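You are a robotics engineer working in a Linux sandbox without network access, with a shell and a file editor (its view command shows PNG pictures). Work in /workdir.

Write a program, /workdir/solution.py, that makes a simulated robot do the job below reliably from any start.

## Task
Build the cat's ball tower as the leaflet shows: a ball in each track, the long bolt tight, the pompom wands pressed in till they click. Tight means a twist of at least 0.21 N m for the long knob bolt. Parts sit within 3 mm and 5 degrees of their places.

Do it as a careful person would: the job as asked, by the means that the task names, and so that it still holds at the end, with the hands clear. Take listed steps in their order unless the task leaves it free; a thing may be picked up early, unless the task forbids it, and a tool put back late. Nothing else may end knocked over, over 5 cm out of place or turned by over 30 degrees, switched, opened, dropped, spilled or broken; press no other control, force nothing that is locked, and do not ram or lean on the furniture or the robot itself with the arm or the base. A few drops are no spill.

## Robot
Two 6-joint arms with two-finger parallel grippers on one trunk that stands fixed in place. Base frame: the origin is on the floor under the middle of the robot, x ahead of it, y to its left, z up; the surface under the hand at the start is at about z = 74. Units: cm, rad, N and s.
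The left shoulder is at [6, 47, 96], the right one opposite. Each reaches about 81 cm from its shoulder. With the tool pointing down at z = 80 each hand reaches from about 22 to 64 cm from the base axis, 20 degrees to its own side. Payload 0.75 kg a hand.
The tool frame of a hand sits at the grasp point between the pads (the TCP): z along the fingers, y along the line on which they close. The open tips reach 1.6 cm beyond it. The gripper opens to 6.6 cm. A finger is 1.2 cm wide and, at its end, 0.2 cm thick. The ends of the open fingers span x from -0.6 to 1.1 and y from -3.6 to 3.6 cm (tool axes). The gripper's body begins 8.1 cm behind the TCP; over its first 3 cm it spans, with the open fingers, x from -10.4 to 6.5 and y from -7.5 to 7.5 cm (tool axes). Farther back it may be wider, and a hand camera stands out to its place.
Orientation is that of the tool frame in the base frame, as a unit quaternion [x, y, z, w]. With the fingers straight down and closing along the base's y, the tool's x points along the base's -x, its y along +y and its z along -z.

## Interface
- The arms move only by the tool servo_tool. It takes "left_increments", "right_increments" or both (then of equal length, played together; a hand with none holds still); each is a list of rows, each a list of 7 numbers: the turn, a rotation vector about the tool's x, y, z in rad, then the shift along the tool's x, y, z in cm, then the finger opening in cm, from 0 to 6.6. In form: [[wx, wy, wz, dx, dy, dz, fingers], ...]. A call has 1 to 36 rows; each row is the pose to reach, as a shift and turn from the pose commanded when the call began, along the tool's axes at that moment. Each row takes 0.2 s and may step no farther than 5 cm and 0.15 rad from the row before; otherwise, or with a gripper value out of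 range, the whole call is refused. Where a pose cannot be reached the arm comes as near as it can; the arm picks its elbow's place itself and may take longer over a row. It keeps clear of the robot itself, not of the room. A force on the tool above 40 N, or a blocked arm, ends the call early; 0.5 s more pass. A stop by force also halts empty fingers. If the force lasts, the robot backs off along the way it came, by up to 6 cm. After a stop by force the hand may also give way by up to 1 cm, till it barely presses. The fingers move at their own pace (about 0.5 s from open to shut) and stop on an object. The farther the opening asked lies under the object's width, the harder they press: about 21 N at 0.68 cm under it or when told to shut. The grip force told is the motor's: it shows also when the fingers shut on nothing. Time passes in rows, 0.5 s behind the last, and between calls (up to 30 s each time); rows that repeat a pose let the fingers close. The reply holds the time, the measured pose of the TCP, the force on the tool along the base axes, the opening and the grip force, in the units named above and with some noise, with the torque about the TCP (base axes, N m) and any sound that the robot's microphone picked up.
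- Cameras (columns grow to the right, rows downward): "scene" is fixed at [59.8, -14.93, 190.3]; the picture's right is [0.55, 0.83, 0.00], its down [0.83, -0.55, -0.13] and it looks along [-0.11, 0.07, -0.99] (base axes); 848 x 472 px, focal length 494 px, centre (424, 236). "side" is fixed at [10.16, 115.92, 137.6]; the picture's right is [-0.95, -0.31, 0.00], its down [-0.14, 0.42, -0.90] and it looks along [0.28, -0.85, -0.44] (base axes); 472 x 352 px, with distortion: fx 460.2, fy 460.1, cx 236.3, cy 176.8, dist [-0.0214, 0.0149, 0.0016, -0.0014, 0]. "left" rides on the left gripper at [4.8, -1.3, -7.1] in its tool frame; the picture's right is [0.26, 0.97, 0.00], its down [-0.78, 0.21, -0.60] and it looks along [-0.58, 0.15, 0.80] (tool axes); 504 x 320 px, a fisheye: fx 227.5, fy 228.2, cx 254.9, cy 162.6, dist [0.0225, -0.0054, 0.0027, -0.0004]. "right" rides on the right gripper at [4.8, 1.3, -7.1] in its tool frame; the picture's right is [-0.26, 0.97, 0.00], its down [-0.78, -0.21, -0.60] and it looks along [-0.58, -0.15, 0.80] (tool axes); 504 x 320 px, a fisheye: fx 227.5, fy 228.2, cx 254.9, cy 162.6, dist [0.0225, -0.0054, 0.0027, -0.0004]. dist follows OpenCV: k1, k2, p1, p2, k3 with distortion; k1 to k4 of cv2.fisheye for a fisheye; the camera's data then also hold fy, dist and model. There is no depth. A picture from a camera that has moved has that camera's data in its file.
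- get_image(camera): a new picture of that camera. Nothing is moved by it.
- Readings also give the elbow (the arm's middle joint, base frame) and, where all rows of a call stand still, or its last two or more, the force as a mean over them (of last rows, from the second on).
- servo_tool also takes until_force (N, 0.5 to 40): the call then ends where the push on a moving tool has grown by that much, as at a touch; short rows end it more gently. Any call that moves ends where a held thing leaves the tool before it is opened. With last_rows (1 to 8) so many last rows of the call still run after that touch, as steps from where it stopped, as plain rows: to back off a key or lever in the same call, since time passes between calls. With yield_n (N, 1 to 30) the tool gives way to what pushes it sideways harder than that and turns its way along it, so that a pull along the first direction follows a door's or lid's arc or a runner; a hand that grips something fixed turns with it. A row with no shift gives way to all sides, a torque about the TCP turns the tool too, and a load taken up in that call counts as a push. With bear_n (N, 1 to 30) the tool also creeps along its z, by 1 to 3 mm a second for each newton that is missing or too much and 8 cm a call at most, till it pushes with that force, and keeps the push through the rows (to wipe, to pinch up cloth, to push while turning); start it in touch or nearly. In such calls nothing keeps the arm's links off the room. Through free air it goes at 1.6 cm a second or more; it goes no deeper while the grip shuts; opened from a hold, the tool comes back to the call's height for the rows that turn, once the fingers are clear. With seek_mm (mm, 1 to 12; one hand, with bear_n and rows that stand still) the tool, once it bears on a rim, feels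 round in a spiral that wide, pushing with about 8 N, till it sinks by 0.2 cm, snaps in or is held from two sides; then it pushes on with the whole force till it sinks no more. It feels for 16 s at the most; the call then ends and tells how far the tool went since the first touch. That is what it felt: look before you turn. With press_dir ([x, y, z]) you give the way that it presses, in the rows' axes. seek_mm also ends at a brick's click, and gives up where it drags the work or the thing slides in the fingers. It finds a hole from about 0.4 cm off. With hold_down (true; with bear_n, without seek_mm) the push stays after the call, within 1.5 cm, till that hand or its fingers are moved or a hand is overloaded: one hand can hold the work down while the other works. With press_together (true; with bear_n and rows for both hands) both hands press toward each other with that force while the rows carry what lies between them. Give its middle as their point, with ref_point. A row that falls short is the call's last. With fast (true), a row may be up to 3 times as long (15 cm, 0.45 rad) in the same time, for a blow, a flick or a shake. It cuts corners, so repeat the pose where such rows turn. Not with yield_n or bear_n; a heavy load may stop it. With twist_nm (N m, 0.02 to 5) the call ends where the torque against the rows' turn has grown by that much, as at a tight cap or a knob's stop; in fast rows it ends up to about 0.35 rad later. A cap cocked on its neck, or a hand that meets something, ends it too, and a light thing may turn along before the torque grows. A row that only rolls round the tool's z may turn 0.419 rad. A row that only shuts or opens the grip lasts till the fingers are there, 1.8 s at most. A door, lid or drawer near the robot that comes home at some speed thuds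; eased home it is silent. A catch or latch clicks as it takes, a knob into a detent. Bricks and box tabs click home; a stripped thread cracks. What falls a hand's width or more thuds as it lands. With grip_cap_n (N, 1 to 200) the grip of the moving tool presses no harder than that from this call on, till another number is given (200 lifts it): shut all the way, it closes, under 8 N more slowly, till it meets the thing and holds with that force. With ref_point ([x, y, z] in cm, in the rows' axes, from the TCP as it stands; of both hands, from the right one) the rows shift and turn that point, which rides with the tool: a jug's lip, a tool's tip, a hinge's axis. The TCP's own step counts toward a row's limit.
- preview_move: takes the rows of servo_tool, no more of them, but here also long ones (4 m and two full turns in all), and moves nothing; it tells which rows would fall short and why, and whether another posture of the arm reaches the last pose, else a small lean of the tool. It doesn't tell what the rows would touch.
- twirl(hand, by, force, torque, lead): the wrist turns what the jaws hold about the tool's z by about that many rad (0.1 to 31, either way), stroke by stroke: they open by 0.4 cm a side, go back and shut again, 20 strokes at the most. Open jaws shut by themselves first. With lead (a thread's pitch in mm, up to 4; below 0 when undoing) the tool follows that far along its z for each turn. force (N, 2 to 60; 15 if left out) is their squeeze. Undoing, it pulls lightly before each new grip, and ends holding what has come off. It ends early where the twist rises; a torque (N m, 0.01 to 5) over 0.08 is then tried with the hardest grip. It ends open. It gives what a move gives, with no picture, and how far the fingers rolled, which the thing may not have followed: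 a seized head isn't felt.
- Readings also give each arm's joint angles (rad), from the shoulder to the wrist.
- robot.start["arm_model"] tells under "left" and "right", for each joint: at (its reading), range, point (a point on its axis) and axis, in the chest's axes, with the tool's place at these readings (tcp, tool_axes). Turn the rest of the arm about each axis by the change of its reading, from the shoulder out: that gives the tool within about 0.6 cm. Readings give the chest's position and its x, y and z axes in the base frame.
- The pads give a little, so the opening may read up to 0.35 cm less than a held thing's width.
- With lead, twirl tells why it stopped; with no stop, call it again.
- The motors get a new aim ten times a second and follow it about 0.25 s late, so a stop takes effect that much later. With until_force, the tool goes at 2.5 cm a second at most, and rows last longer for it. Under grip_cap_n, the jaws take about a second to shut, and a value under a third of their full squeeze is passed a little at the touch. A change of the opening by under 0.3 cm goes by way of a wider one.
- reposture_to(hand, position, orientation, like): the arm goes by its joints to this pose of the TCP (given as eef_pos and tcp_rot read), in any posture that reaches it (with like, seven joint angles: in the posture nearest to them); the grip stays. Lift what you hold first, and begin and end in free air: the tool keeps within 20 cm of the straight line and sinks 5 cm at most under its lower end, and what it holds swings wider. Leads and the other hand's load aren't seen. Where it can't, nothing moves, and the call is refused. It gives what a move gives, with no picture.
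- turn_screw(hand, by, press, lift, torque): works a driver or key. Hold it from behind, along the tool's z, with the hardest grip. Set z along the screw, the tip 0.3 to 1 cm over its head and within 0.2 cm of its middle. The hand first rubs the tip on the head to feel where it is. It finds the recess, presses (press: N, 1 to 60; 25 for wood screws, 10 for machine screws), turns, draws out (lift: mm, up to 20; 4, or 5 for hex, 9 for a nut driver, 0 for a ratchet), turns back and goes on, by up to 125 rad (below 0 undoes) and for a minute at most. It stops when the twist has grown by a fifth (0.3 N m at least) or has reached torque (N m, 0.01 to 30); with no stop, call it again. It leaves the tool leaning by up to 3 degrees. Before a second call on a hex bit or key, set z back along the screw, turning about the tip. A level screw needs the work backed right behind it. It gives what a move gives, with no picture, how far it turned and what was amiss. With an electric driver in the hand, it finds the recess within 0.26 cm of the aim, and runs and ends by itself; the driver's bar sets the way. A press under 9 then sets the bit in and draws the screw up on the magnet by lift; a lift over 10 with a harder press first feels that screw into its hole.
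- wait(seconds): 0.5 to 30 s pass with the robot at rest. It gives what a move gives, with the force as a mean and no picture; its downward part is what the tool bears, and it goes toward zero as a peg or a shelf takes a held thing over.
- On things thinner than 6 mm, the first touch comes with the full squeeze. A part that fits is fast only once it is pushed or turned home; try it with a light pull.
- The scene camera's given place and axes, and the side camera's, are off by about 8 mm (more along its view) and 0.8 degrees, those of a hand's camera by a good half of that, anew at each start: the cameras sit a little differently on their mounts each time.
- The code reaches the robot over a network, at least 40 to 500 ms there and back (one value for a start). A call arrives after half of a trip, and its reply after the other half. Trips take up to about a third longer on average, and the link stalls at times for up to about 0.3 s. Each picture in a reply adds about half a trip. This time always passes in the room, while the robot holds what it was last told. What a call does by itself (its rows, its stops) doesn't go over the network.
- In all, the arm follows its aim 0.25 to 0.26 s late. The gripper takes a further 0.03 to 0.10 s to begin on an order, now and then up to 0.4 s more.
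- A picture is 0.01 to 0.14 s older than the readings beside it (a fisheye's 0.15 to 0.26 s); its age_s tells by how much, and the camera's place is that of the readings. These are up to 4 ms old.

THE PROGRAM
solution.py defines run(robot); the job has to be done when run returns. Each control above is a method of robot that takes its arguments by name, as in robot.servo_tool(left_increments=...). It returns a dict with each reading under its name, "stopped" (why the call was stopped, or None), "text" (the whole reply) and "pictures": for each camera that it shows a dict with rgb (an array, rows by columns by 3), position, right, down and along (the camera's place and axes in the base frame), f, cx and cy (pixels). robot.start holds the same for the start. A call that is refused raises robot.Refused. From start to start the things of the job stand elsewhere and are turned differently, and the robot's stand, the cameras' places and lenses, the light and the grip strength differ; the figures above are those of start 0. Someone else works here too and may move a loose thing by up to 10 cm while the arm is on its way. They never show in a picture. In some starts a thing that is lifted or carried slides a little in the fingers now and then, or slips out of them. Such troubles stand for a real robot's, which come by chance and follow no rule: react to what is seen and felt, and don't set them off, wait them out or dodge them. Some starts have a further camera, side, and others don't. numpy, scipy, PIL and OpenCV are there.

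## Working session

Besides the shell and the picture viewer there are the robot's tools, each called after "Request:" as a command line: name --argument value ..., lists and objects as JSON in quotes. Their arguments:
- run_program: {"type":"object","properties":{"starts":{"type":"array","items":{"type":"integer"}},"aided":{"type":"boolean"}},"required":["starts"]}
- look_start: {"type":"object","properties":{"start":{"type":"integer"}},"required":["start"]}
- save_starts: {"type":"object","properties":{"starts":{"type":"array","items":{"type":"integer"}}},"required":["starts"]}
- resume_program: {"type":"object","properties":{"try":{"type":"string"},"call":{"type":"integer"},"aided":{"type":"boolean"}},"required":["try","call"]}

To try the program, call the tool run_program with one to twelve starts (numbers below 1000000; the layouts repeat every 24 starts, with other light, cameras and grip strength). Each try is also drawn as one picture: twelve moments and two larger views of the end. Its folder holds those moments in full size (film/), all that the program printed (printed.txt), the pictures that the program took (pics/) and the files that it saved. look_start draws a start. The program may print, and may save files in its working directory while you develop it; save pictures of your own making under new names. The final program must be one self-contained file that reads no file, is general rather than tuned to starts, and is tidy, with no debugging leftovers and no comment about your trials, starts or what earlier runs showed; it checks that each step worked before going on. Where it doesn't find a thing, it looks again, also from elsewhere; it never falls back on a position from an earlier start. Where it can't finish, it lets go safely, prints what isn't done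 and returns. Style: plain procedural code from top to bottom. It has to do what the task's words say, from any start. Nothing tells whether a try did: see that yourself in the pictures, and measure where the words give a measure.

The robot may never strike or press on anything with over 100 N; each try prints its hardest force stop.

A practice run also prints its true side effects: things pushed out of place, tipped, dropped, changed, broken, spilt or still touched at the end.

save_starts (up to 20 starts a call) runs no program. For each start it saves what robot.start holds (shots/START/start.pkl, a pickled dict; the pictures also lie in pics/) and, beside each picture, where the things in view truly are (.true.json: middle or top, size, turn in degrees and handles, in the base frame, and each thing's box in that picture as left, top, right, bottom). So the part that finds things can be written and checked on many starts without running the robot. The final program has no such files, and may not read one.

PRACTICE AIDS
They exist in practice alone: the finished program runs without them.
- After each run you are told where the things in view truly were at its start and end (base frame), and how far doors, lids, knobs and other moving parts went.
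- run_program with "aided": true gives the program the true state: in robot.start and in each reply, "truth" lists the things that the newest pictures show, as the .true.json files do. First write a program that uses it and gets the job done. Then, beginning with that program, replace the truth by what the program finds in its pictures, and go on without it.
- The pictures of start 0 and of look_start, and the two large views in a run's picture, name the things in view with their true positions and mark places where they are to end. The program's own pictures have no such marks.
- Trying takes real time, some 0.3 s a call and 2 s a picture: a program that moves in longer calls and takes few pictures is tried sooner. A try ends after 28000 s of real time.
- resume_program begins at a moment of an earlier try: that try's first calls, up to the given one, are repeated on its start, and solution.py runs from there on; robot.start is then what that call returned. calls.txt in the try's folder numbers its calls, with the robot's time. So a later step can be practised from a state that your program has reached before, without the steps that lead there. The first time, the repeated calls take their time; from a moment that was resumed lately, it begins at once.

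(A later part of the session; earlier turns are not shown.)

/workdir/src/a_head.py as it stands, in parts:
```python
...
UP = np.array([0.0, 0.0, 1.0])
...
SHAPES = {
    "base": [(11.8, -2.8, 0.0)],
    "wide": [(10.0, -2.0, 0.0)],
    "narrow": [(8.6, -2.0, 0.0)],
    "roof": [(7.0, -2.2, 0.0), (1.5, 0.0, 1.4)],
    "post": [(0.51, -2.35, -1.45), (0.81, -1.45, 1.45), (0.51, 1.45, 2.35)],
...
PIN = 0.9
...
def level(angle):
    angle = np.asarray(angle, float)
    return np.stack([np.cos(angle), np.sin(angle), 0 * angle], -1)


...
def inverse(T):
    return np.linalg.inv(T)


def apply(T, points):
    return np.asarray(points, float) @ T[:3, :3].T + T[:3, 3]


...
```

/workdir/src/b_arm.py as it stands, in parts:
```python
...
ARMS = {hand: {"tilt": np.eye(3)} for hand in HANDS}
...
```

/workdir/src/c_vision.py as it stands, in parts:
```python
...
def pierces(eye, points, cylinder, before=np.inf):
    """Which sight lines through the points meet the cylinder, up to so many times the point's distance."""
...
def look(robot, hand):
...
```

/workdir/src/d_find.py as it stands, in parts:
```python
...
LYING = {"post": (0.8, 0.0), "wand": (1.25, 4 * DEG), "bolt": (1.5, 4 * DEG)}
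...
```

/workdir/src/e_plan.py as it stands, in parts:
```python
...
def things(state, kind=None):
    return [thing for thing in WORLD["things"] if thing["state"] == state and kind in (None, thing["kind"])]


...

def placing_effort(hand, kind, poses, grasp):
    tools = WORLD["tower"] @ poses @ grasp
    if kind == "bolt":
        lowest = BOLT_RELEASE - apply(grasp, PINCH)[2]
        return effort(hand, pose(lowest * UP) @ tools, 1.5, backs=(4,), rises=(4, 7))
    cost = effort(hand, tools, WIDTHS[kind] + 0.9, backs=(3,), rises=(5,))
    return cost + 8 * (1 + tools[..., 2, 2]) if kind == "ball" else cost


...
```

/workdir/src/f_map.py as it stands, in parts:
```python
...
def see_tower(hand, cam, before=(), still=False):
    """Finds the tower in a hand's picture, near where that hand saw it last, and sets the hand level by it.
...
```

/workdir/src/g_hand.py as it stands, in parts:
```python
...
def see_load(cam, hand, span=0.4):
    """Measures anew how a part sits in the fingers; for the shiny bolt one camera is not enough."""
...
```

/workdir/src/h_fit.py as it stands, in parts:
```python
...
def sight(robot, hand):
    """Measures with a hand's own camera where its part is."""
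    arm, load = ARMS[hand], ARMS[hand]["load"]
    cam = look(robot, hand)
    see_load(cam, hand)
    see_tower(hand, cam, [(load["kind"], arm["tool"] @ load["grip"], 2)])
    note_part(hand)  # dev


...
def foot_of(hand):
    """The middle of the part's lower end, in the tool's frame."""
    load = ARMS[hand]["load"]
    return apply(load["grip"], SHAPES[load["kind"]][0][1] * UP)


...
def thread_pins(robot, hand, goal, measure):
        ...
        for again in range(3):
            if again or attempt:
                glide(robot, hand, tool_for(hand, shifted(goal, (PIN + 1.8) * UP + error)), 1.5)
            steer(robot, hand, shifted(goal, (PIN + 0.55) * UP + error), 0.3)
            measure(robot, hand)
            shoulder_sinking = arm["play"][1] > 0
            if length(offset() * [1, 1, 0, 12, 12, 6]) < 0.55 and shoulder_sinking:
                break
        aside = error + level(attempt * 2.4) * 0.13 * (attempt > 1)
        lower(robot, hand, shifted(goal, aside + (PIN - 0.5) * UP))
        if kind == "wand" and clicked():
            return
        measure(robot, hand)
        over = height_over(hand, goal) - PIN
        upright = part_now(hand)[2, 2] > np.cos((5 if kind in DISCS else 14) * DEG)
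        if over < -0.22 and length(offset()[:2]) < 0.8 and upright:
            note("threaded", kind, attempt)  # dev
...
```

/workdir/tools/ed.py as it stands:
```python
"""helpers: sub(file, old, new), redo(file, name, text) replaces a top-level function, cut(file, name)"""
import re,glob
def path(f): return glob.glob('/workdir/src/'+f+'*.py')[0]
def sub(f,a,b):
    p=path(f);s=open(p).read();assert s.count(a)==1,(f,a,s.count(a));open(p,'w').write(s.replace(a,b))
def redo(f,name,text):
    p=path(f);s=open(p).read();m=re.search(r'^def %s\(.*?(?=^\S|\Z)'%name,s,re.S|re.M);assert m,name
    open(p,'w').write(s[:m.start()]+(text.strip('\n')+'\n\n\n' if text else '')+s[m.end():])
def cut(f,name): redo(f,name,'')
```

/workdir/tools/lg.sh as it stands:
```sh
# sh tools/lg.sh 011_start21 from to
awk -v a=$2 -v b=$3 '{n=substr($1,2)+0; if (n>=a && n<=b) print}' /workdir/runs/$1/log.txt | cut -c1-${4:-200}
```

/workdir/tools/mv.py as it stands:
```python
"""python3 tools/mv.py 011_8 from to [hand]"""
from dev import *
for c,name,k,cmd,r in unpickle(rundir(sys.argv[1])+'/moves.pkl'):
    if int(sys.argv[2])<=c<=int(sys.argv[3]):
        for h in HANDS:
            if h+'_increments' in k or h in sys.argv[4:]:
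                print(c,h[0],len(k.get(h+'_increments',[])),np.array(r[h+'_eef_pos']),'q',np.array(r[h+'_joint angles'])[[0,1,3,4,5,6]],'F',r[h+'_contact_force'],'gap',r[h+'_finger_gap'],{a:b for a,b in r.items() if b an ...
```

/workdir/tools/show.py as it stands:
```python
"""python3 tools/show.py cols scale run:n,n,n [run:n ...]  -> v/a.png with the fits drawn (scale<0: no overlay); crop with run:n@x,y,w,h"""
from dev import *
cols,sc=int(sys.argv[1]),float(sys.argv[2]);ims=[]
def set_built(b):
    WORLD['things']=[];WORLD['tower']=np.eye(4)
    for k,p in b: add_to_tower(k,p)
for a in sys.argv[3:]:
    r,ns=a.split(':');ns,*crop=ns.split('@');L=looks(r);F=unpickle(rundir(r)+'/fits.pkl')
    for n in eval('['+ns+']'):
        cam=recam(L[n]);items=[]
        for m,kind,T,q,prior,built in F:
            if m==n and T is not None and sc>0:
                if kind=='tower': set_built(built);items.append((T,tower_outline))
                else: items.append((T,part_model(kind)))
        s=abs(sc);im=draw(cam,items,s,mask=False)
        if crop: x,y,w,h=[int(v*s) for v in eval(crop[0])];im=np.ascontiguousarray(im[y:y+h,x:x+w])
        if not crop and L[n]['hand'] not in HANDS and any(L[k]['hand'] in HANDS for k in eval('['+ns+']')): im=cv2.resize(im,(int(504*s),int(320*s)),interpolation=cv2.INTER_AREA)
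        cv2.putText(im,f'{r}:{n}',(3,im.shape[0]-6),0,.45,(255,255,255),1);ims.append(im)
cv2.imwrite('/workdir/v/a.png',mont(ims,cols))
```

View /workdir/v/a.png

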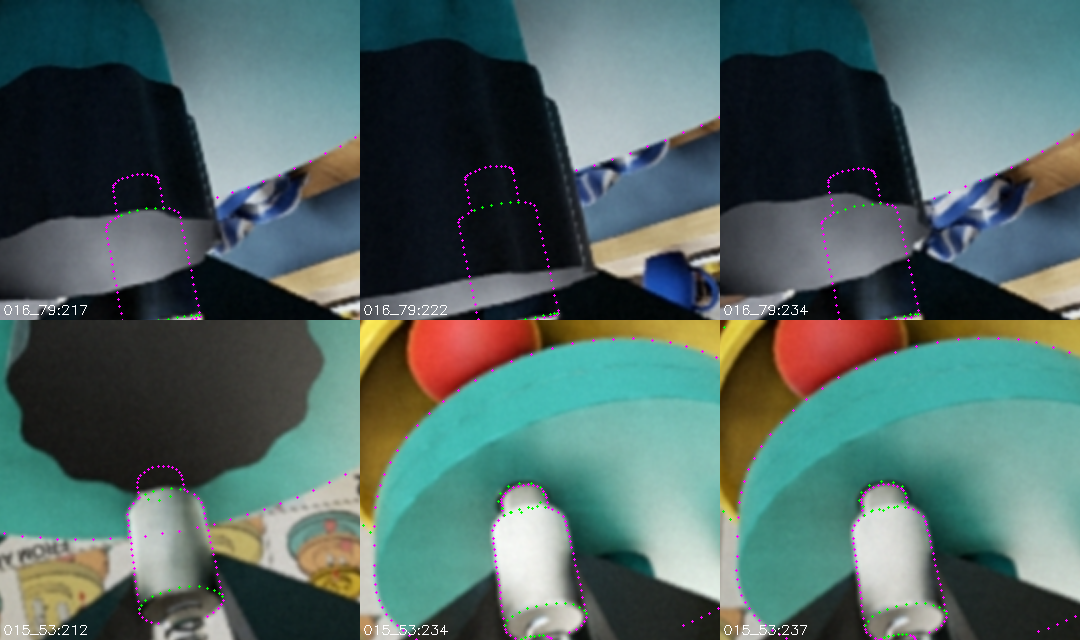

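```bash
cd /workdir && python3 - <<'E'
import sys;sys.path.insert(0,'tools')
from ed import *
sub('e','''def placing_effort(''','''def out_of_sight(point, eyes):
    """From which of these places a post, a wand or the knob hides a point; all in the tower's frame."""
    hidden = np.zeros(len(eyes), bool)
    for thing in things("built"):
        inward = inverse(thing["place"])
        for radius, bottom, top in SHAPES[thing["kind"]] if thing["kind"] in LYING else []:
            hidden |= pierces(apply(inward, point), apply(inward, eyes), (radius + 0.5, bottom - 1.5, top), 1.0)
    return hidden


def placing_effort(''')
sub('e','''    return cost + 8 * (1 + tools[..., 2, 2]) if kind == "ball" else cost''','''    if kind in ("post", "wand"):
        mouth = apply(poses[0], (SHAPES[kind][0][1] + PIN) * UP)
        cost += 5 * out_of_sight(mouth, (poses @ grasp @ ARMS[hand]["mount"])[:, :3, 3])
    return cost + 8 * (1 + tools[..., 2, 2]) if kind == "ball" else cost''')
sub('h','''    cam = look(robot, hand)
    see_load(cam, hand)
    see_tower(hand, cam, [(load["kind"], arm["tool"] @ load["grip"], 2)])''','''    cam, inward = look(robot, hand), inverse(arm["tower"])
    if not out_of_sight(apply(inward @ arm["tool"], foot_of(hand)) + 0.5 * UP, apply(inward, [cam["T"][:3, 3]]))[0]:
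        see_load(cam, hand)
    see_tower(hand, cam, [(load["kind"], arm["tool"] @ load["grip"], 2)])''')
sub('h','level(attempt * 2.4) * 0.13 * (attempt > 1)','level(attempt * 2.4) * 0.2 * (attempt > 1)')
E
grep -n "^LYING" src/*.py; sh tools/lg.sh 016_start86 587 670 200 | grep -v -E "tilt|survey|fit tower" | cut -c1-150 | head -50
```

```text
src/d_find.py:6:LYING = {"post": (0.8, 0.0), "wand": (1.25, 4 * DEG), "bolt": (1.5, 4 * DEG)}
[587 813s] look 154 left
[587 813s]   fit post q 0.68 [-1.35  2.11 11.56] axis [-0.01 -0.    1.  ] [-0.15  0.03  0.06  0.04 -0.65  0.01]
[587 813s]   fit post q 0.53 [-1.65  2.18 11.83] axis [ 0.05 -0.02  1.  ] [-0.45  0.1  -0.57  0.88  3.09 -0.02]
[587 813s] seat post [-0.15  0.03  0.06] 0.0 0.66 0.68
[587 813s] STATE 12
[589 817s] look 155 scene
[589 817s] pick post left [44.44 19.19 75.19] 11.79 lean 90.0 z -1.05 lying
[591 823s] look 156 left
[591 823s]   fit post q 0.77 [45.53 17.86 76.29] axis [ 0.12 -0.99 -0.02] [-0.16  0.43  1.1   1.19  0.14  1.06]
[591 823s]   fit post q 0.77 [45.53 17.86 76.29] axis [ 0.12 -0.99 -0.02] [ 1.09 -1.32  1.1   1.19  0.14  1.06]
[593 825s] look 157 left
[593 825s]   fit post q 0.77 [45.94 17.82 76.55] axis [ 0.12 -0.99 -0.04] [-0.1   0.21  0.26  1.06  0.12 -0.22]
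[593 825s]   fit post q 0.77 [45.94 17.82 76.55] axis [ 0.12 -0.99 -0.04] [ 0.4  -0.04  0.26  1.06  0.12 -0.22]
[594 827s] trim [-0.    0.06 -0.07  0.26 -0.05  0.05]
[595 827s] look 158 left
[595 827s]   fit post q 0.79 [45.85 18.2  76.26] axis [ 0.13 -0.99 -0.02] [-0.08  0.38 -0.29 -1.   -0.13  0.53]
[596 829s] trim [-0.07  0.16 -0.44  0.31  0.23  0.08]
[597 829s] look 159 left
[597 829s]   fit post q 0.8 [45.85 18.38 76.06] axis [ 0.13 -0.99  0.01] [ 0.    0.17 -0.2  -1.52 -0.2   0.22]
[598 831s] trim [-0.21  0.3  -0.62  0.44 -0.07 -0.04]
[598 831s] TROUBLE the fingers do not get to the post 
[603 839s] look 160 scene
[603 839s] pick post left [45.13 18.44 75.24] 17.27 lean 75.0 z 1.05 lying
[605 845s] look 161 left
[605 845s]   fit post q 0.82 [45.24 17.86 75.7 ] axis [ 0.1  -1.    0.01] [-0.14 -0.08  0.46 -0.31 -0.03 -0.63]
[605 845s]   fit post q 0.82 [45.24 17.86 75.7 ] axis [ 0.1  -1.    0.01] [ 0.11 -0.58  0.46 -0.31 -0.03 -0.63]
[607 847s] look 162 left
[607 847s]   fit post q 0.78 [45.61 17.52 76.23] axis [ 0.09 -1.    0.02] [ 0.12  0.17  0.53 -0.74 -0.07 -0.63]
[607 847s]   fit post q 0.78 [45.61 17.52 76.23] axis [ 0.09 -1.    0.02] [ 0.37 -0.33  0.53 -0.74 -0.07 -0.63]
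[608 850s] trim [ 0.08  0.02 -0.06  0.3   0.02 -0.25]
[609 850s] look 163 left
[609 850s]   fit post q 0.81 [45.56 17.89 76.09] axis [ 0.1  -0.99  0.03] [-0.05  0.37 -0.14 -0.46 -0.05  0.89]
[610 852s] trim [-0.14  0.12 -0.4   0.2   0.23  0.29]
[611 852s] look 164 left
[611 852s]   fit post q 0.76 [45.53 18.08 76.02] axis [ 0.11 -0.99  0.03] [-0.03  0.18 -0.08 -0.11 -0.01  0.4 ]
[613 854s] trim [-0.18  0.27 -0.47  0.76  0.48 -0.16]
[613 854s] TROUBLE the fingers do not get to the post 
[618 862s] look 165 scene
[618 862s]   rank [ 72.26 -13.61  76.74] left 100 100
[618 862s] pick post left [ 72.26 -13.61  76.74] 100.0 lean 
[620 869s] look 166 right
[620 869s]   fit post q 0.19 [ 71.93 -16.7   76.54] axis [-0.03  0.    1.  ] [ 0.17 -0.09 -0.2  -0.3  -1.72 -0.01]
[620 869s]   fit post q 0.19 [ 71.93 -16.7   76.54] axis [-0.03  0.    1.  ] [-0.33 -3.09 -0.2  -0.3  -1.72 -0.01]
[620 869s] TROUBLE the post is not where it was seen 
[623 875s] look 167 scene
[623 875s]   rank [ 72.27 -13.68  76.77] left 100 100
[623 875s] pick post left [ 72.27 -13.68  76.77] 106.0 lean 
[625 882s] look 168 right
[625 882s]   fit post q 0.15 [ 71.98 -16.68  76.52] axis [-0.03  0.    1.  ] [ 0.21  0.01 -0.25 -0.17 -1.38 -0.01]
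[625 882s]   fit post q 0.15 [ 71.98 -16.68  76.52] axis [-0.03  0.    1.  ] [-0.29 -2.99 -0.25 -0.17 -1.38 -0.01]
```

```bash
cd /workdir && python3 tools/show.py 2 1.1 016_86:157,159,164,175;  python3 tools/mv.py 016_86 594 599; python3 tools/mv.py 016_86 608 613; grep -a "pick post" runs/016_start86/log.txt | tail -12
```

```text
594 l 7 [45.97 17.5  81.12] q [ 0.55  0.63  1.51  0.26  0.93 -1.04] F [-11.4, 7.6, 2.0] gap 2.34 {}
596 l 6 [46.05 17.03 77.81] q [ 0.56  0.69  1.52  0.3   0.84 -1.07] F [2.8, 1.3, 11.2] gap 2.38 {}
598 l 4 [46.19 17.1  77.82] q [ 0.54  0.69  1.53  0.34  0.82 -1.11] F [2.4, -0.6, 19.4] gap 2.45 {}
599 l 2 [46.47 17.16 77.82] q [ 0.54  0.69  1.54  0.34  0.81 -1.11] F [7.4, -2.8, 17.2] gap 3.28 {}
608 l 7 [46.43 16.38 80.85] q [ 0.58  0.84  1.12  0.16  1.36 -0.95] F [5.3, -3.7, 4.0] gap 2.27 {}
610 l 6 [46.01 16.53 77.61] q [ 0.58  0.87  1.18  0.17  1.26 -0.96] F [1.8, 0.7, 9.3] gap 2.27 {}
612 l 3 [46.03 16.57 77.61] q [ 0.58  0.87  1.19  0.19  1.25 -0.96] F [12.5, -9.1, 9.6] gap 2.3 {}
613 l 3 [46.03 16.58 77.61] q [ 0.58  0.86  1.19  0.18  1.25 -0.95] F [7.7, -5.9, 12.9] gap 2.3 {}
[489 663s] pick post left [45.05 18.1  75.24] 5.5 lean 90.0 z 1.05 lying
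[503 686s] pick post left [32.61 23.8  76.79] 5.84 lean 12.0 z 1.1 
[552 766s] pick post left [35.51 41.1  76.76] 4.02 lean 45.0 z 0.8 
[589 817s] pick post left [44.44 19.19 75.19] 11.79 lean 90.0 z -1.05 lying
[603 839s] pick post left [45.13 18.44 75.24] 17.27 lean 75.0 z 1.05 lying
[618 862s] pick post left [ 72.26 -13.61  76.74] 100.0 lean 
[623 875s] pick post left [ 72.27 -13.68  76.77] 106.0 lean 
[629 890s] pick post left [45.32 18.11 75.12] 23.89 lean 75.0 z -1.05 lying
[643 912s] pick post left [ 72.29 -13.86  76.77] 112.0 lean 
[648 925s] pick post left [45.35 17.85 75.19] 30.81 lean 90.0 z -1.05 lying
[662 955s] pick post right [ 54.88 -19.24  88.42] -28.87 lean 31.0 z 0.8 
[667 968s] pick post right [ 64.57 -28.98  76.82] 3.93 lean 23.0 z 0.8 
```

View /workdir/v/a.png

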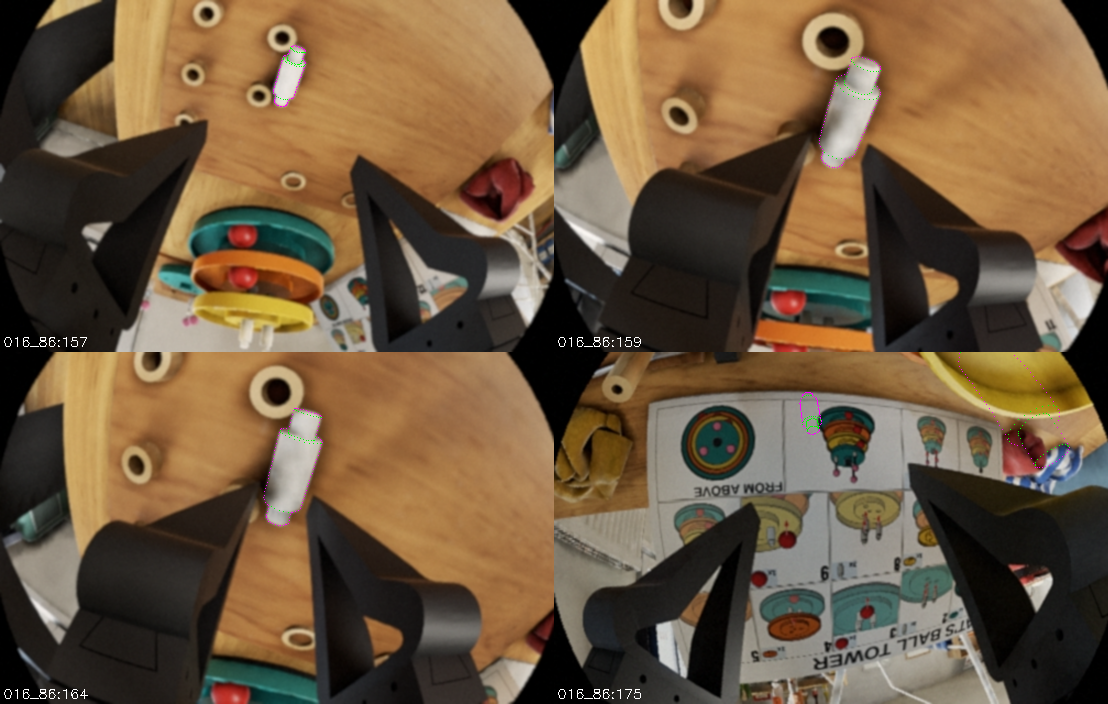

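```bash
cd /workdir && wc src/*.py && grep -n "^def " src/f_map.py src/g_hand.py src/e_plan.py
```

```text
   139    517   3579 src/a_head.py
   321   1984  14657 src/b_arm.py
   423   2841  20479 src/c_vision.py
   126    916   6615 src/d_find.py
   321   2394  17348 src/e_plan.py
   270   1575  12688 src/f_map.py
   318   2255  16735 src/g_hand.py
   444   2929  22817 src/h_fit.py
   108    497   4612 src/k_main.py
    60    136   3259 src/x0.py
    83    238   4909 src/x1.py
    90    177   5414 src/x2.py
    75    134   4324 src/x3.py
    19     38   1018 src/x4.py
     1      1     18 src/x5.py
    42    176   2278 src/x6.py
    16     58   1050 src/x7.py
    79    442   3671 src/y_dev.py
  2935  17308 145471 total
src/f_map.py:6:def part_model(kind):
src/f_map.py:10:def tower_outline(eye):
src/f_map.py:34:def move_tower(T):
src/f_map.py:40:def add_to_tower(kind, place):
src/f_map.py:44:def shift_map(shift):
src/f_map.py:53:def turn_tower(cam, T):
src/f_map.py:63:def see_tower(hand, cam, before=(), still=False):
src/f_map.py:86:def scene_view(robot, name="scene"):
src/f_map.py:96:def top_disc():
src/f_map.py:100:def before_disc(cam, point, among):
src/f_map.py:106:def over_tower(cam, point):
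src/f_map.py:110:def has_pompom(cam, T):
src/f_map.py:115:def loose_in(cam, kind, area):
src/f_map.py:129:def failures_at(thing):
src/f_map.py:133:def holders_in(cam, area):
src/f_map.py:142:def survey(robot):
src/f_map.py:179:def look_down(robot, hand, point, distance, lean=5):
src/f_map.py:194:def nearest_hand(point):
src/f_map.py:198:def other_views(robot, area):
src/f_map.py:210:def hunt(robot, kind):
src/f_map.py:227:def find_holder(robot):
src/f_map.py:242:def find_base(robot):
src/g_hand.py:3:def see_shaft(cam, guess, span):
src/g_hand.py:29:def see_part(cam, kind, guess, span, tilt=3 * DEG):
src/g_hand.py:46:def locate(cam, thing):
src/g_hand.py:70:def close_in(robot, hand, kind, T, grasp, backs):
src/g_hand.py:89:def take_hold(robot, hand, kind, T):
src/g_hand.py:102:def see_rod(cam, kind, tool, grip, span=0.64):
src/g_hand.py:121:def see_load(cam, hand, span=0.4):
src/g_hand.py:140:def on_tower(T):
src/g_hand.py:144:def rank(thing, costs):
src/g_hand.py:163:def pick_up(robot, kind, costs):
src/g_hand.py:217:def let_go(robot, hand, back=5.0):
src/g_hand.py:224:def set_down(robot, hand, costs=None):
src/g_hand.py:250:def see_offer(cam, kind, guess):
src/g_hand.py:264:def hand_over(robot, giver, tool, grasp):
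src/g_hand.py:285:def best_placing(hand, poses):
src/g_hand.py:293:def sits_well(kind, grip):
src/g_hand.py:300:def fetch(robot, kind, place):
src/e_plan.py:12:def things(state, kind=None):
src/e_plan.py:16:def solids(kind):
src/e_plan.py:24:def distance_to(kind, T, spheres):
src/e_plan.py:35:def between(a, b):
src/e_plan.py:41:def from_fingers(tools, points, narrowest, widest):
src/e_plan.py:48:def part_spheres(kind):
src/e_plan.py:59:def underside(kind, T):
src/e_plan.py:65:def room_for(hand, tools, gap, skip=None, load=None, partner=False):
src/e_plan.py:92:def effort(hand, tools, gap, backs=(), rises=(), **options):
src/e_plan.py:106:def route(hand, start, goal):
src/e_plan.py:132:def home(hand):
src/e_plan.py:141:def travel(robot, hand, goal):
src/e_plan.py:152:def park(robot, hand):
src/e_plan.py:157:def empty_first():
src/e_plan.py:170:def styles(kind):
src/e_plan.py:195:def grasps(kind):
src/e_plan.py:201:def placings(kind, place, grip):
src/e_plan.py:209:def out_of_sight(point, eyes):
src/e_plan.py:219:def placing_effort(hand, kind, poses, grasp):
src/e_plan.py:231:def fitting_costs(kind, place):
src/e_plan.py:251:def cost_to_go(kind, costs, hand):
src/e_plan.py:261:def best_grasp(hand, thing, costs, chance, near=None):
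src/e_plan.py:281:def plan_meeting(giver, costs):
```

```bash
cd /workdir && cat src/g_hand.py
```

```text
# ---------------------------------------------------------------- taking parts

def see_shaft(cam, guess, span):
    """The bolt from close by: its shaft is sought across the picture, and then its knob along the shaft."""
    def scores(T, kind, shifts):
        return agreement(cam, T, part_model(kind), shifts) + match(cam, T, part_model(kind), shifts, 0.2)

    def best_shift(T, shifts, with_knob):
        shaft = scores(T, "shaft", shifts)
        total = shaft + 0.6 * np.maximum(scores(T, "knob", shifts), 0.5) if with_knob else shaft
        total = total - 0.1 * length((apply(T, nearest) + shifts - pivot) / [span, span, min(span, 1.0)]) ** 2
        best = total.argmax()
        return shifted(T, shifts[best]), total[best] - 8 * length(step_to(guess, T)[3:]) ** 2, shaft[best] / 1.4

    nearest = np.clip(apply(inverse(guess), cam["T"][:3, 3])[2], -15, -4) * UP
    T, pivot = guess, apply(guess, nearest)
    across = unit(np.cross(guess[:3, 2], pivot - cam["T"][:3, 3]))
    axes = np.array([guess[:3, 2], np.cross(across, guess[:3, 2]), across])
    for reach, turns in ((span, np.linspace(-2, 2, 9) * (0.5 + span)), (0.2, np.linspace(-1, 1, 5))):
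        sizes = np.array([[reach], [min(reach, 1)], [reach]]) * axes
        shifts = np.stack(np.meshgrid(0, np.linspace(-1, 1, 5), np.linspace(-1, 1, 61)), -1).reshape(-1, 3) @ sizes
        swung = [pose(apply(T, nearest), rot(turn * DEG * axes[1])) @ pose(-apply(T, nearest)) @ T for turn in turns]
        T = best_of(*(best_shift(each, shifts, False) for each in swung))[0]
        T, _, quality = best_shift(T, grid(1, 0.1) @ sizes, True)
    keep_fit(cam, "bolt", T, quality, guess)  # dev
    return T, quality


def see_part(cam, kind, guess, span, tilt=3 * DEG):
    """A part's pose near a guess, and how well it fits."""
    model = part_model(kind)
    spread = [span] * 3 + [tilt, tilt, max(tilt, 6 * DEG)]
    best = fit(cam, guess, model, spread, reaches=(10, 6, 3, 2))
    if best[1] < 0.8 or span > 0.6:
        rough = search(cam, guess, model, span, max(span / 6, 0.1), np.linspace(-span, span, 7))
        best = best_of(best, fit(cam, rough, model, spread, guess, (10, 6, 3, 2)))
    if kind in LYING:
        rough = best[0] if best[1] > 0.5 else guess
        shifts = grid(0.6, 0.06, np.linspace(-0.6, 0.6, 5)) @ swing(UP, unit((rough - cam["T"])[:3, 3])).T
        rough = shifted(rough, shifts[agreement(cam, rough, model, shifts).argmax()])
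        best = best_of(best, fit(cam, rough, model, spread, guess, (4, 3, 2)))
    keep_fit(cam, kind, *best, guess)  # dev
    return best


def locate(cam, thing):
    """Lays the map onto a close picture and finds the thing in it, also where it has been moved or has fallen."""
    kind, shifts = thing["kind"], grid(3, 0.25)
    near = [each for each in things("loose") + [top_disc()] if length(each["T"][:3, 3] - thing["T"][:3, 3]) < 18]
    votes = sum(match(cam, each["T"], lambda eye: outline(each["kind"], eye), shifts, 0.4) * (1 + (each is thing)) for each in near)
    votes = ndimage.gaussian_filter(votes.reshape(25, 25), 1).ravel() - 0.03 * length(shifts)
    guess = shifted(thing["T"], shifts[votes.argmax()])
    for built in things("built", kind):
        if kind in LYING and built["place"][2, 3] > top_disc()["place"][2, 3]:
            cover_part(cam, kind, shifted(built["T"], shifts[votes.argmax()]), 6)
    if kind in DISCS:
        T, quality = fit_disc(cam, guess, kind, 2)
    else:
        T, quality = see_shaft(cam, thing["T"], 3.0) if kind == "bolt" else see_part(cam, kind, guess, 1.0)
    keep_fit(cam, kind, T, quality, thing["T"])  # dev
    if quality < 0.7 and kind not in DISCS:
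        for found in loose_in(cam, kind, around(guess[:3, 3], 8 if kind == "wand" else 3))[:2]:
            T, quality = best_of((T, quality), see_part(cam, kind, found["T"], 1.0, 8 * DEG))
    if quality < 0.55:
        raise Trouble(f"the {kind} is not where it was seen")
    shift_map(T[:3, 3] - thing["T"][:3, 3] if length((T - guess)[:2, 3]) < 1.2 else shifts[votes.argmax()])
    thing["T"] = T


def close_in(robot, hand, kind, T, grasp, backs):
    """Goes in along the fingers onto a grasp, looking at each of these distances. Gives the part's pose."""
    for back in backs:
        settle(robot, hand, drawn_back(T @ grasp, back), within=0.4, speed=2.0)
        cam = look(robot, hand)
        seen, quality = see_shaft(cam, T, 0.75) if kind == "bolt" else see_part(cam, kind, T, 0.5, 1.5 * DEG)
        if quality > 0.4:
            T = seen
        elif back:
            raise Trouble(f"the {kind} has gone from under the hand")
    goals = np.array([drawn_back(stretched(hand, T @ grasp, 3 * DEG), back) for back in np.linspace(0, 0.4, 9)])
    goal = goals[np.maximum(joints(hand, goals)[:, 1], HIGHEST[1]).argmin()]
    adjust(robot, hand, goal)
    beyond_tips = kind == "ball" and (inverse(ARMS[hand]["tool"]) @ T)[2, 3] > FINGER[0, 0] + 0.2
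    if beyond_tips or length(miss_at(hand, goal, PINCH)[:3]) > (0.8 if kind == "ball" else 0.5):
        raise Trouble(f"the fingers do not get to the {kind}")
    return T


def take_hold(robot, hand, kind, T):
    """Shuts the fingers on a part. Gives its pose in the tool's frame."""
    arm = ARMS[hand]
    grip = inverse(arm["tool"]) @ T
    fingers(robot, hand, WIDTHS[kind] + 0.5)
    fingers(robot, hand, 0)
    note("gap", kind, arm["gap"])  # dev
    if not max(WIDTHS[kind] - 0.45, 0.1) < arm["gap"] < WIDTHS[kind] + 0.35:
        fingers(robot, hand, WIDTHS[kind] + 1.5)
        raise Trouble(f"the fingers missed the {kind}")
    return grip @ FLIP if kind == "post" and apply(inverse(grip), PINCH)[2] < 0 else grip


def see_rod(cam, kind, tool, grip, span=0.64):
    """A slim part between the fingers, where it can only have slid and swung."""
    def score(turn):
        T = tool @ pose(PINCH, rot_y(turn * DEG)) @ pose(-PINCH) @ grip
        scores = agreement(cam, T, model, shifts) - 0.025 * length(shifts) / span - 0.001 * abs(turn)
        return shifted(T, shifts[scores.argmax()]), scores.max()

    model, shifts = part_model("thread" if kind == "bolt" else kind), grid(span, 0.08)[:, [0, 2, 1]] @ tool[:3, :3].T
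    grip = pose(grip[:3, 3] * [1, 0, 1], swing(grip[:3, 2], unit(grip[:3, 2] * [1, 0, 1])) @ grip[:3, :3])
    axes, skew = np.kron(np.eye(2), tool[:3, :3]), (0.1 if kind == "bolt" else 1.5) * DEG
    spread = axes / np.array([0.3, 0.02, 0.3, skew, 4 * DEG, skew]) ** 2 @ axes.T
    best = (None, -1)
    for turns in (np.linspace(-8, 8, 25 if kind == "bolt" else 5), range(-60, 61, 5)):
        if best[1] < 0.65:
            best = best_of(best, fit(cam, best_of(*map(score, turns))[0], model, spread, reaches=(4, 3, 2)))
    keep_fit(cam, kind, *best, tool @ grip)  # dev
    return best


def see_load(cam, hand, span=0.4):
    """Measures anew how a part sits in the fingers; for the shiny bolt one camera is not enough."""
    arm, load = ARMS[hand], ARMS[hand]["load"]
    if load["kind"] == "bolt":
        return 0.0
    if load["kind"] in LYING:
        T, quality = see_rod(cam, load["kind"], arm["tool"], load["grip"])
    else:
        T, quality = see_part(cam, load["kind"], arm["tool"] @ load["grip"], span)
        for turn in (0, -12, 12, -25, 25, -40, 40):
            if quality < 0.6:
                guess = arm["tool"] @ pose(PINCH, rot_y(turn * DEG)) @ pose(-PINCH) @ load["grip"]
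                T, quality = best_of((T, quality), see_part(cam, load["kind"], guess, 1.0, 8 * DEG))
    if quality > 0.4:
        load["grip"] = inverse(arm["tool"]) @ T
    note("  grip", apply(inverse(load["grip"]), PINCH), load["grip"][:3, 2])  # dev
    return quality


def on_tower(T):
    return length((T - WORLD["tower"])[:2, 3]) < SHAPES["base"][0][0]


def rank(thing, costs):
    """How late a loose thing is best taken, with the hand and grasp; early if the growing tower would get in the way."""
    def cheapest():
        return min((best_grasp(hand, thing, costs, 2 * failures_at(thing)) + (hand,) for hand in HANDS), key=lambda way: way[0])

    cost, grasp, hand = cheapest()
    now = later = min(cost, 100)
    if thing["kind"] in ("post", "ball") and length((thing["T"] - WORLD["tower"])[:2, 3]) < 30:
        WORLD["things"].append({"kind": "tower", "state": "fixed", "T": WORLD["tower"]})
        later = min(cheapest()[0], 100)
        WORLD["things"].pop()
    if thing["kind"] == "ball":
        turn = -(now + later) / 10 + 30 * (failures_at(thing) > 3)
    else:
        turn = now - 1.5 * np.clip(later - now, 0, 25) + 6 * failures_at(thing)
    note("  rank", thing["T"][:3, 3], hand, now, later) if now > 15 else 0  # dev
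    return turn - 8 * thing["score"] - 30 * on_tower(thing["T"]) * (failures_at(thing) < 2), hand, thing, grasp if np.isfinite(cost) else None


def pick_up(robot, kind, costs):
    """Takes the handiest loose part of a kind off the table. Gives the hand."""
    if not things("loose", kind):
        hunt(robot, kind)
    _, hand, thing, grasp = min((rank(thing, costs) for thing in things("loose", kind)), key=lambda choice: choice[0])
    note("pick", kind, hand, thing["T"][:3, 3], _ + 8 * thing["score"], "lean", *([] if grasp is None else [np.arccos(-grasp[2, 2]) / DEG, "z", apply(grasp, PINCH)[2]]), "lying" * int(thing["T"][2, 2] < .5))  # dev
    chance = 2 * failures_at(thing)
    WORLD["failures"].append((kind, thing["T"][:3, 3]))
    if grasp is not None:
        park(robot, other(hand))
        ARMS[hand]["opening"] = 6.6
        travel(robot, hand, drawn_back(thing["T"] @ grasp, 11 if kind == "wand" else 9))
        cam = look(robot, hand)
    else:
        hand = nearest_hand(thing["T"][:3, 3])
        cam = look_down(robot, hand, thing["T"][:3, 3], 9, 45)
    if cam is None:
        raise Trouble(f"no hand can get at a {kind}")
    arm = ARMS[hand]
    locate(cam, thing)
    cost, grasp = best_grasp(hand, thing, costs, chance, arm["tool"])
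    if not np.isfinite(cost):
        raise Trouble(f"the {hand} hand cannot get at the {kind}")
    for _ in range(2):
        ready = drawn_back(thing["T"] @ grasp, 10)
        if length(step_to(arm["tool"], ready) * [1, 1, 1, 15, 15, 15]) > 4:
            travel(robot, hand, ready)
            locate(look(robot, hand), thing)
            cost, better = best_grasp(hand, thing, costs, 0, arm["tool"])
            grasp = better if kind == "ball" and np.isfinite(cost) else grasp
    if kind == "ball" and length(apply(grasp, PINCH)) > 1:
        raise Trouble(f"the ball lies beyond the {hand} hand's reach")
    room = room_for(hand, (thing["T"] @ grasp)[None], WIDTHS[kind] + 1.0, skip=thing)[0]
    strayed = kind in ("post", "wand") and abs(thing["T"][2, 2]) < 0.5
    arm["opening"] = WIDTHS[kind] + (0.7 if chance else 0.9 if strayed else 1.0 + float(np.clip(room - 0.3, 0, 1.3)))
    if kind == "bolt":
        close_in(robot, hand, kind, thing["T"], drawn_back(grasp, 1.5), (2.5, 0))
        touch_down(robot, hand, 2.5)
        T = arm["tool"] @ inverse(grasp)
    else:
        T = close_in(robot, hand, kind, thing["T"], grasp, (3,) if kind == "ball" else (3.5, 0))
    thing["grip"] = take_hold(robot, hand, kind, T)
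    thing["state"], arm["load"] = "held", thing
    if not on_tower(T):
        WORLD["free places"].append((kind, underside(kind, T)))
    glide(robot, hand, raised(arm["tool"], 5), 1.8)
    if see_load(look(robot, hand), hand, 1.0 if kind in HUB else 0.4) < 0.35 and kind in ("post", "wand"):
        glide(robot, hand, raised(arm["tool"], -5), 1.8, free=False)
        let_go(robot, hand)
        raise Trouble(f"what the hand took does not look like a {kind}")
    WORLD["failures"].pop()
    return hand


def let_go(robot, hand, back=5.0):
    arm = ARMS[hand]
    thing, arm["load"] = arm["load"], None
    fingers(robot, hand, WIDTHS[thing["kind"]] + 0.9)
    glide(robot, hand, drawn_back(arm["tool"], back), 1.8)


def set_down(robot, hand, costs=None):
    """Puts the part down, best where a disc has lain; with the costs of fitting it, so that it is easy to take."""
    arm, load = ARMS[hand], ARMS[hand]["load"]
    kind, grip = load["kind"], load["grip"]
    roomy = HUB if kind == "bolt" else DISCS
    places = [(place, 10 * (was not in roomy)) for was, place in WORLD["free places"] if was == kind != "bolt" or was in roomy]
    places += [(np.array([*WORLD["middle"][:2], BOARD]) + [x, y, 0], 40) for x in (-14, -5) for y in (-44, -34, -24, 24, 34)]
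    turns = [pose(R=aim(heading, lean * DEG)) for heading in HEADINGS[::2] for lean in range(-45, 50, 6)]
    turns = [shifted(turn, -underside(kind, turn @ grip)) for turn in turns]
    tools = np.array([shifted(turn, place) for place, _ in places for turn in turns])
    slant = np.arccos(np.clip((tools @ grip)[:, 2, 2], -1, 1))
    unrest = slant if kind in DISCS else np.minimum(slant + {"bolt": 1, "wand": 0.3}.get(kind, 0), np.abs(slant - np.pi / 2)) * (kind != "ball")
    cost = effort(hand, pose(2 * UP) @ tools, arm["gap"] + 1, rises=(4,), load=load) + 25 * unrest
    cost += np.repeat([doubt for _, doubt in places], len(turns))
    if costs and kind in LYING:
        likely = np.argsort(cost)[:30]
        for k in likely:
            cost[k] += min(min(best_grasp(each, dict(load, T=tools[k] @ grip), costs, 0)[0] for each in HANDS), 50) - 50
    if not np.isfinite(cost.min()):
        raise Trouble(f"the {hand} hand reaches no place to put the {kind} down")
    note("set down", kind, cost.min())  # dev
    travel(robot, hand, raised(tools[cost.argmin()], 4))
    glide(robot, hand, tools[cost.argmin()], 1.2, free=False)
    let_go(robot, hand)


def see_offer(cam, kind, guess):
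    """A part that the other hand holds out, where the two arms' readings may disagree by several cm."""
    if kind in DISCS:
        return best_of(fit_disc(cam, guess, kind, 4), see_part(cam, kind, guess, 2.4, 5 * DEG))
    shifts = grid(7.5, 0.3, np.linspace(-4, 4, 5)) @ swing(UP, unit((guess - cam["T"])[:3, 3])).T
    scores, best = match(cam, guess, part_model(kind), shifts, 0.3) - 0.02 * length(shifts), (guess, 0.0)
    for _ in range(4):
        shift = shifts[scores.argmax()]
        scores[length(shifts - shift) < 1.4] = -1
        if best[1] < 0.7:
            best = best_of(best, see_part(cam, kind, shifted(guess, shift), 0.8, 6 * DEG))
    return best


def hand_over(robot, giver, tool, grasp):
    """Passes a part to the other hand, and gives that hand."""
    taker, thing = other(giver), ARMS[giver]["load"]
    kind = thing["kind"]
    travel(robot, giver, tool)
    see_load(look(robot, giver), giver)
    T = ARMS[giver]["tool"] @ thing["grip"]
    ARMS[taker]["opening"] = 6.6
    travel(robot, taker, drawn_back(T @ grasp, 8))
    T, quality = see_offer(look(robot, taker), kind, T)
    if quality < 0.48:
        raise Trouble(f"the {taker} hand does not see the {kind} held out to it")
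    ARMS[taker]["opening"] = WIDTHS[kind] + (1.8 if kind in ("post", "wand") else 2.8)
    T = close_in(robot, taker, kind, T, drawn_back(grasp, -1.0 if kind == "bolt" else 0), (5, 2.5, 0))
    thing["grip"] = take_hold(robot, taker, kind, T)
    ARMS[taker]["load"] = thing
    let_go(robot, giver)
    see_load(look(robot, taker), taker, 1.0 if kind in HUB else 0.4)
    return taker


def best_placing(hand, poses):
    """Of these poses in the tower's frame, the one that suits the part as it is held; None if none does."""
    load = ARMS[hand]["load"]
    cost = placing_effort(hand, load["kind"], poses, inverse(load["grip"]))
    note("placing", cost.min())  # dev
    return poses[cost.argmin()] if np.isfinite(cost.min()) else None


def sits_well(kind, grip):
    """Whether a part is held so that the hand's camera sees its lower end on the way into a hole."""
    if kind == "bolt":
        return grip[2, 2] < -0.15 and grip[0, 2] < 0 and apply(inverse(grip), PINCH)[2] < -13.3
    return kind not in LYING or grip[2, 2] < -0.55 and grip[0, 2] < 0.1


def fetch(robot, kind, place):
    """Gets a part into a hand that can fit it. Gives the hand and the part's pose to be in the tower's frame."""
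    costs = fitting_costs(kind, place)
    hand = next((hand for hand in HANDS if ARMS[hand]["load"]), None) or pick_up(robot, kind, costs)
    for _ in range(4):
        grip = ARMS[hand]["load"]["grip"]
        if sits_well(kind, grip):
            park(robot, other(hand))
            goal = best_placing(hand, placings(kind, place, grip))
            if goal is not None:
                return hand, goal
        meeting = None if kind == "bolt" and np.isfinite(costs[hand].min()) else plan_meeting(hand, costs)
        if meeting is None:
            break
        hand = hand_over(robot, hand, *meeting)
    set_down(robot, hand, costs)
    raise Trouble(f"the {kind} does not come to sit well in a hand")
```

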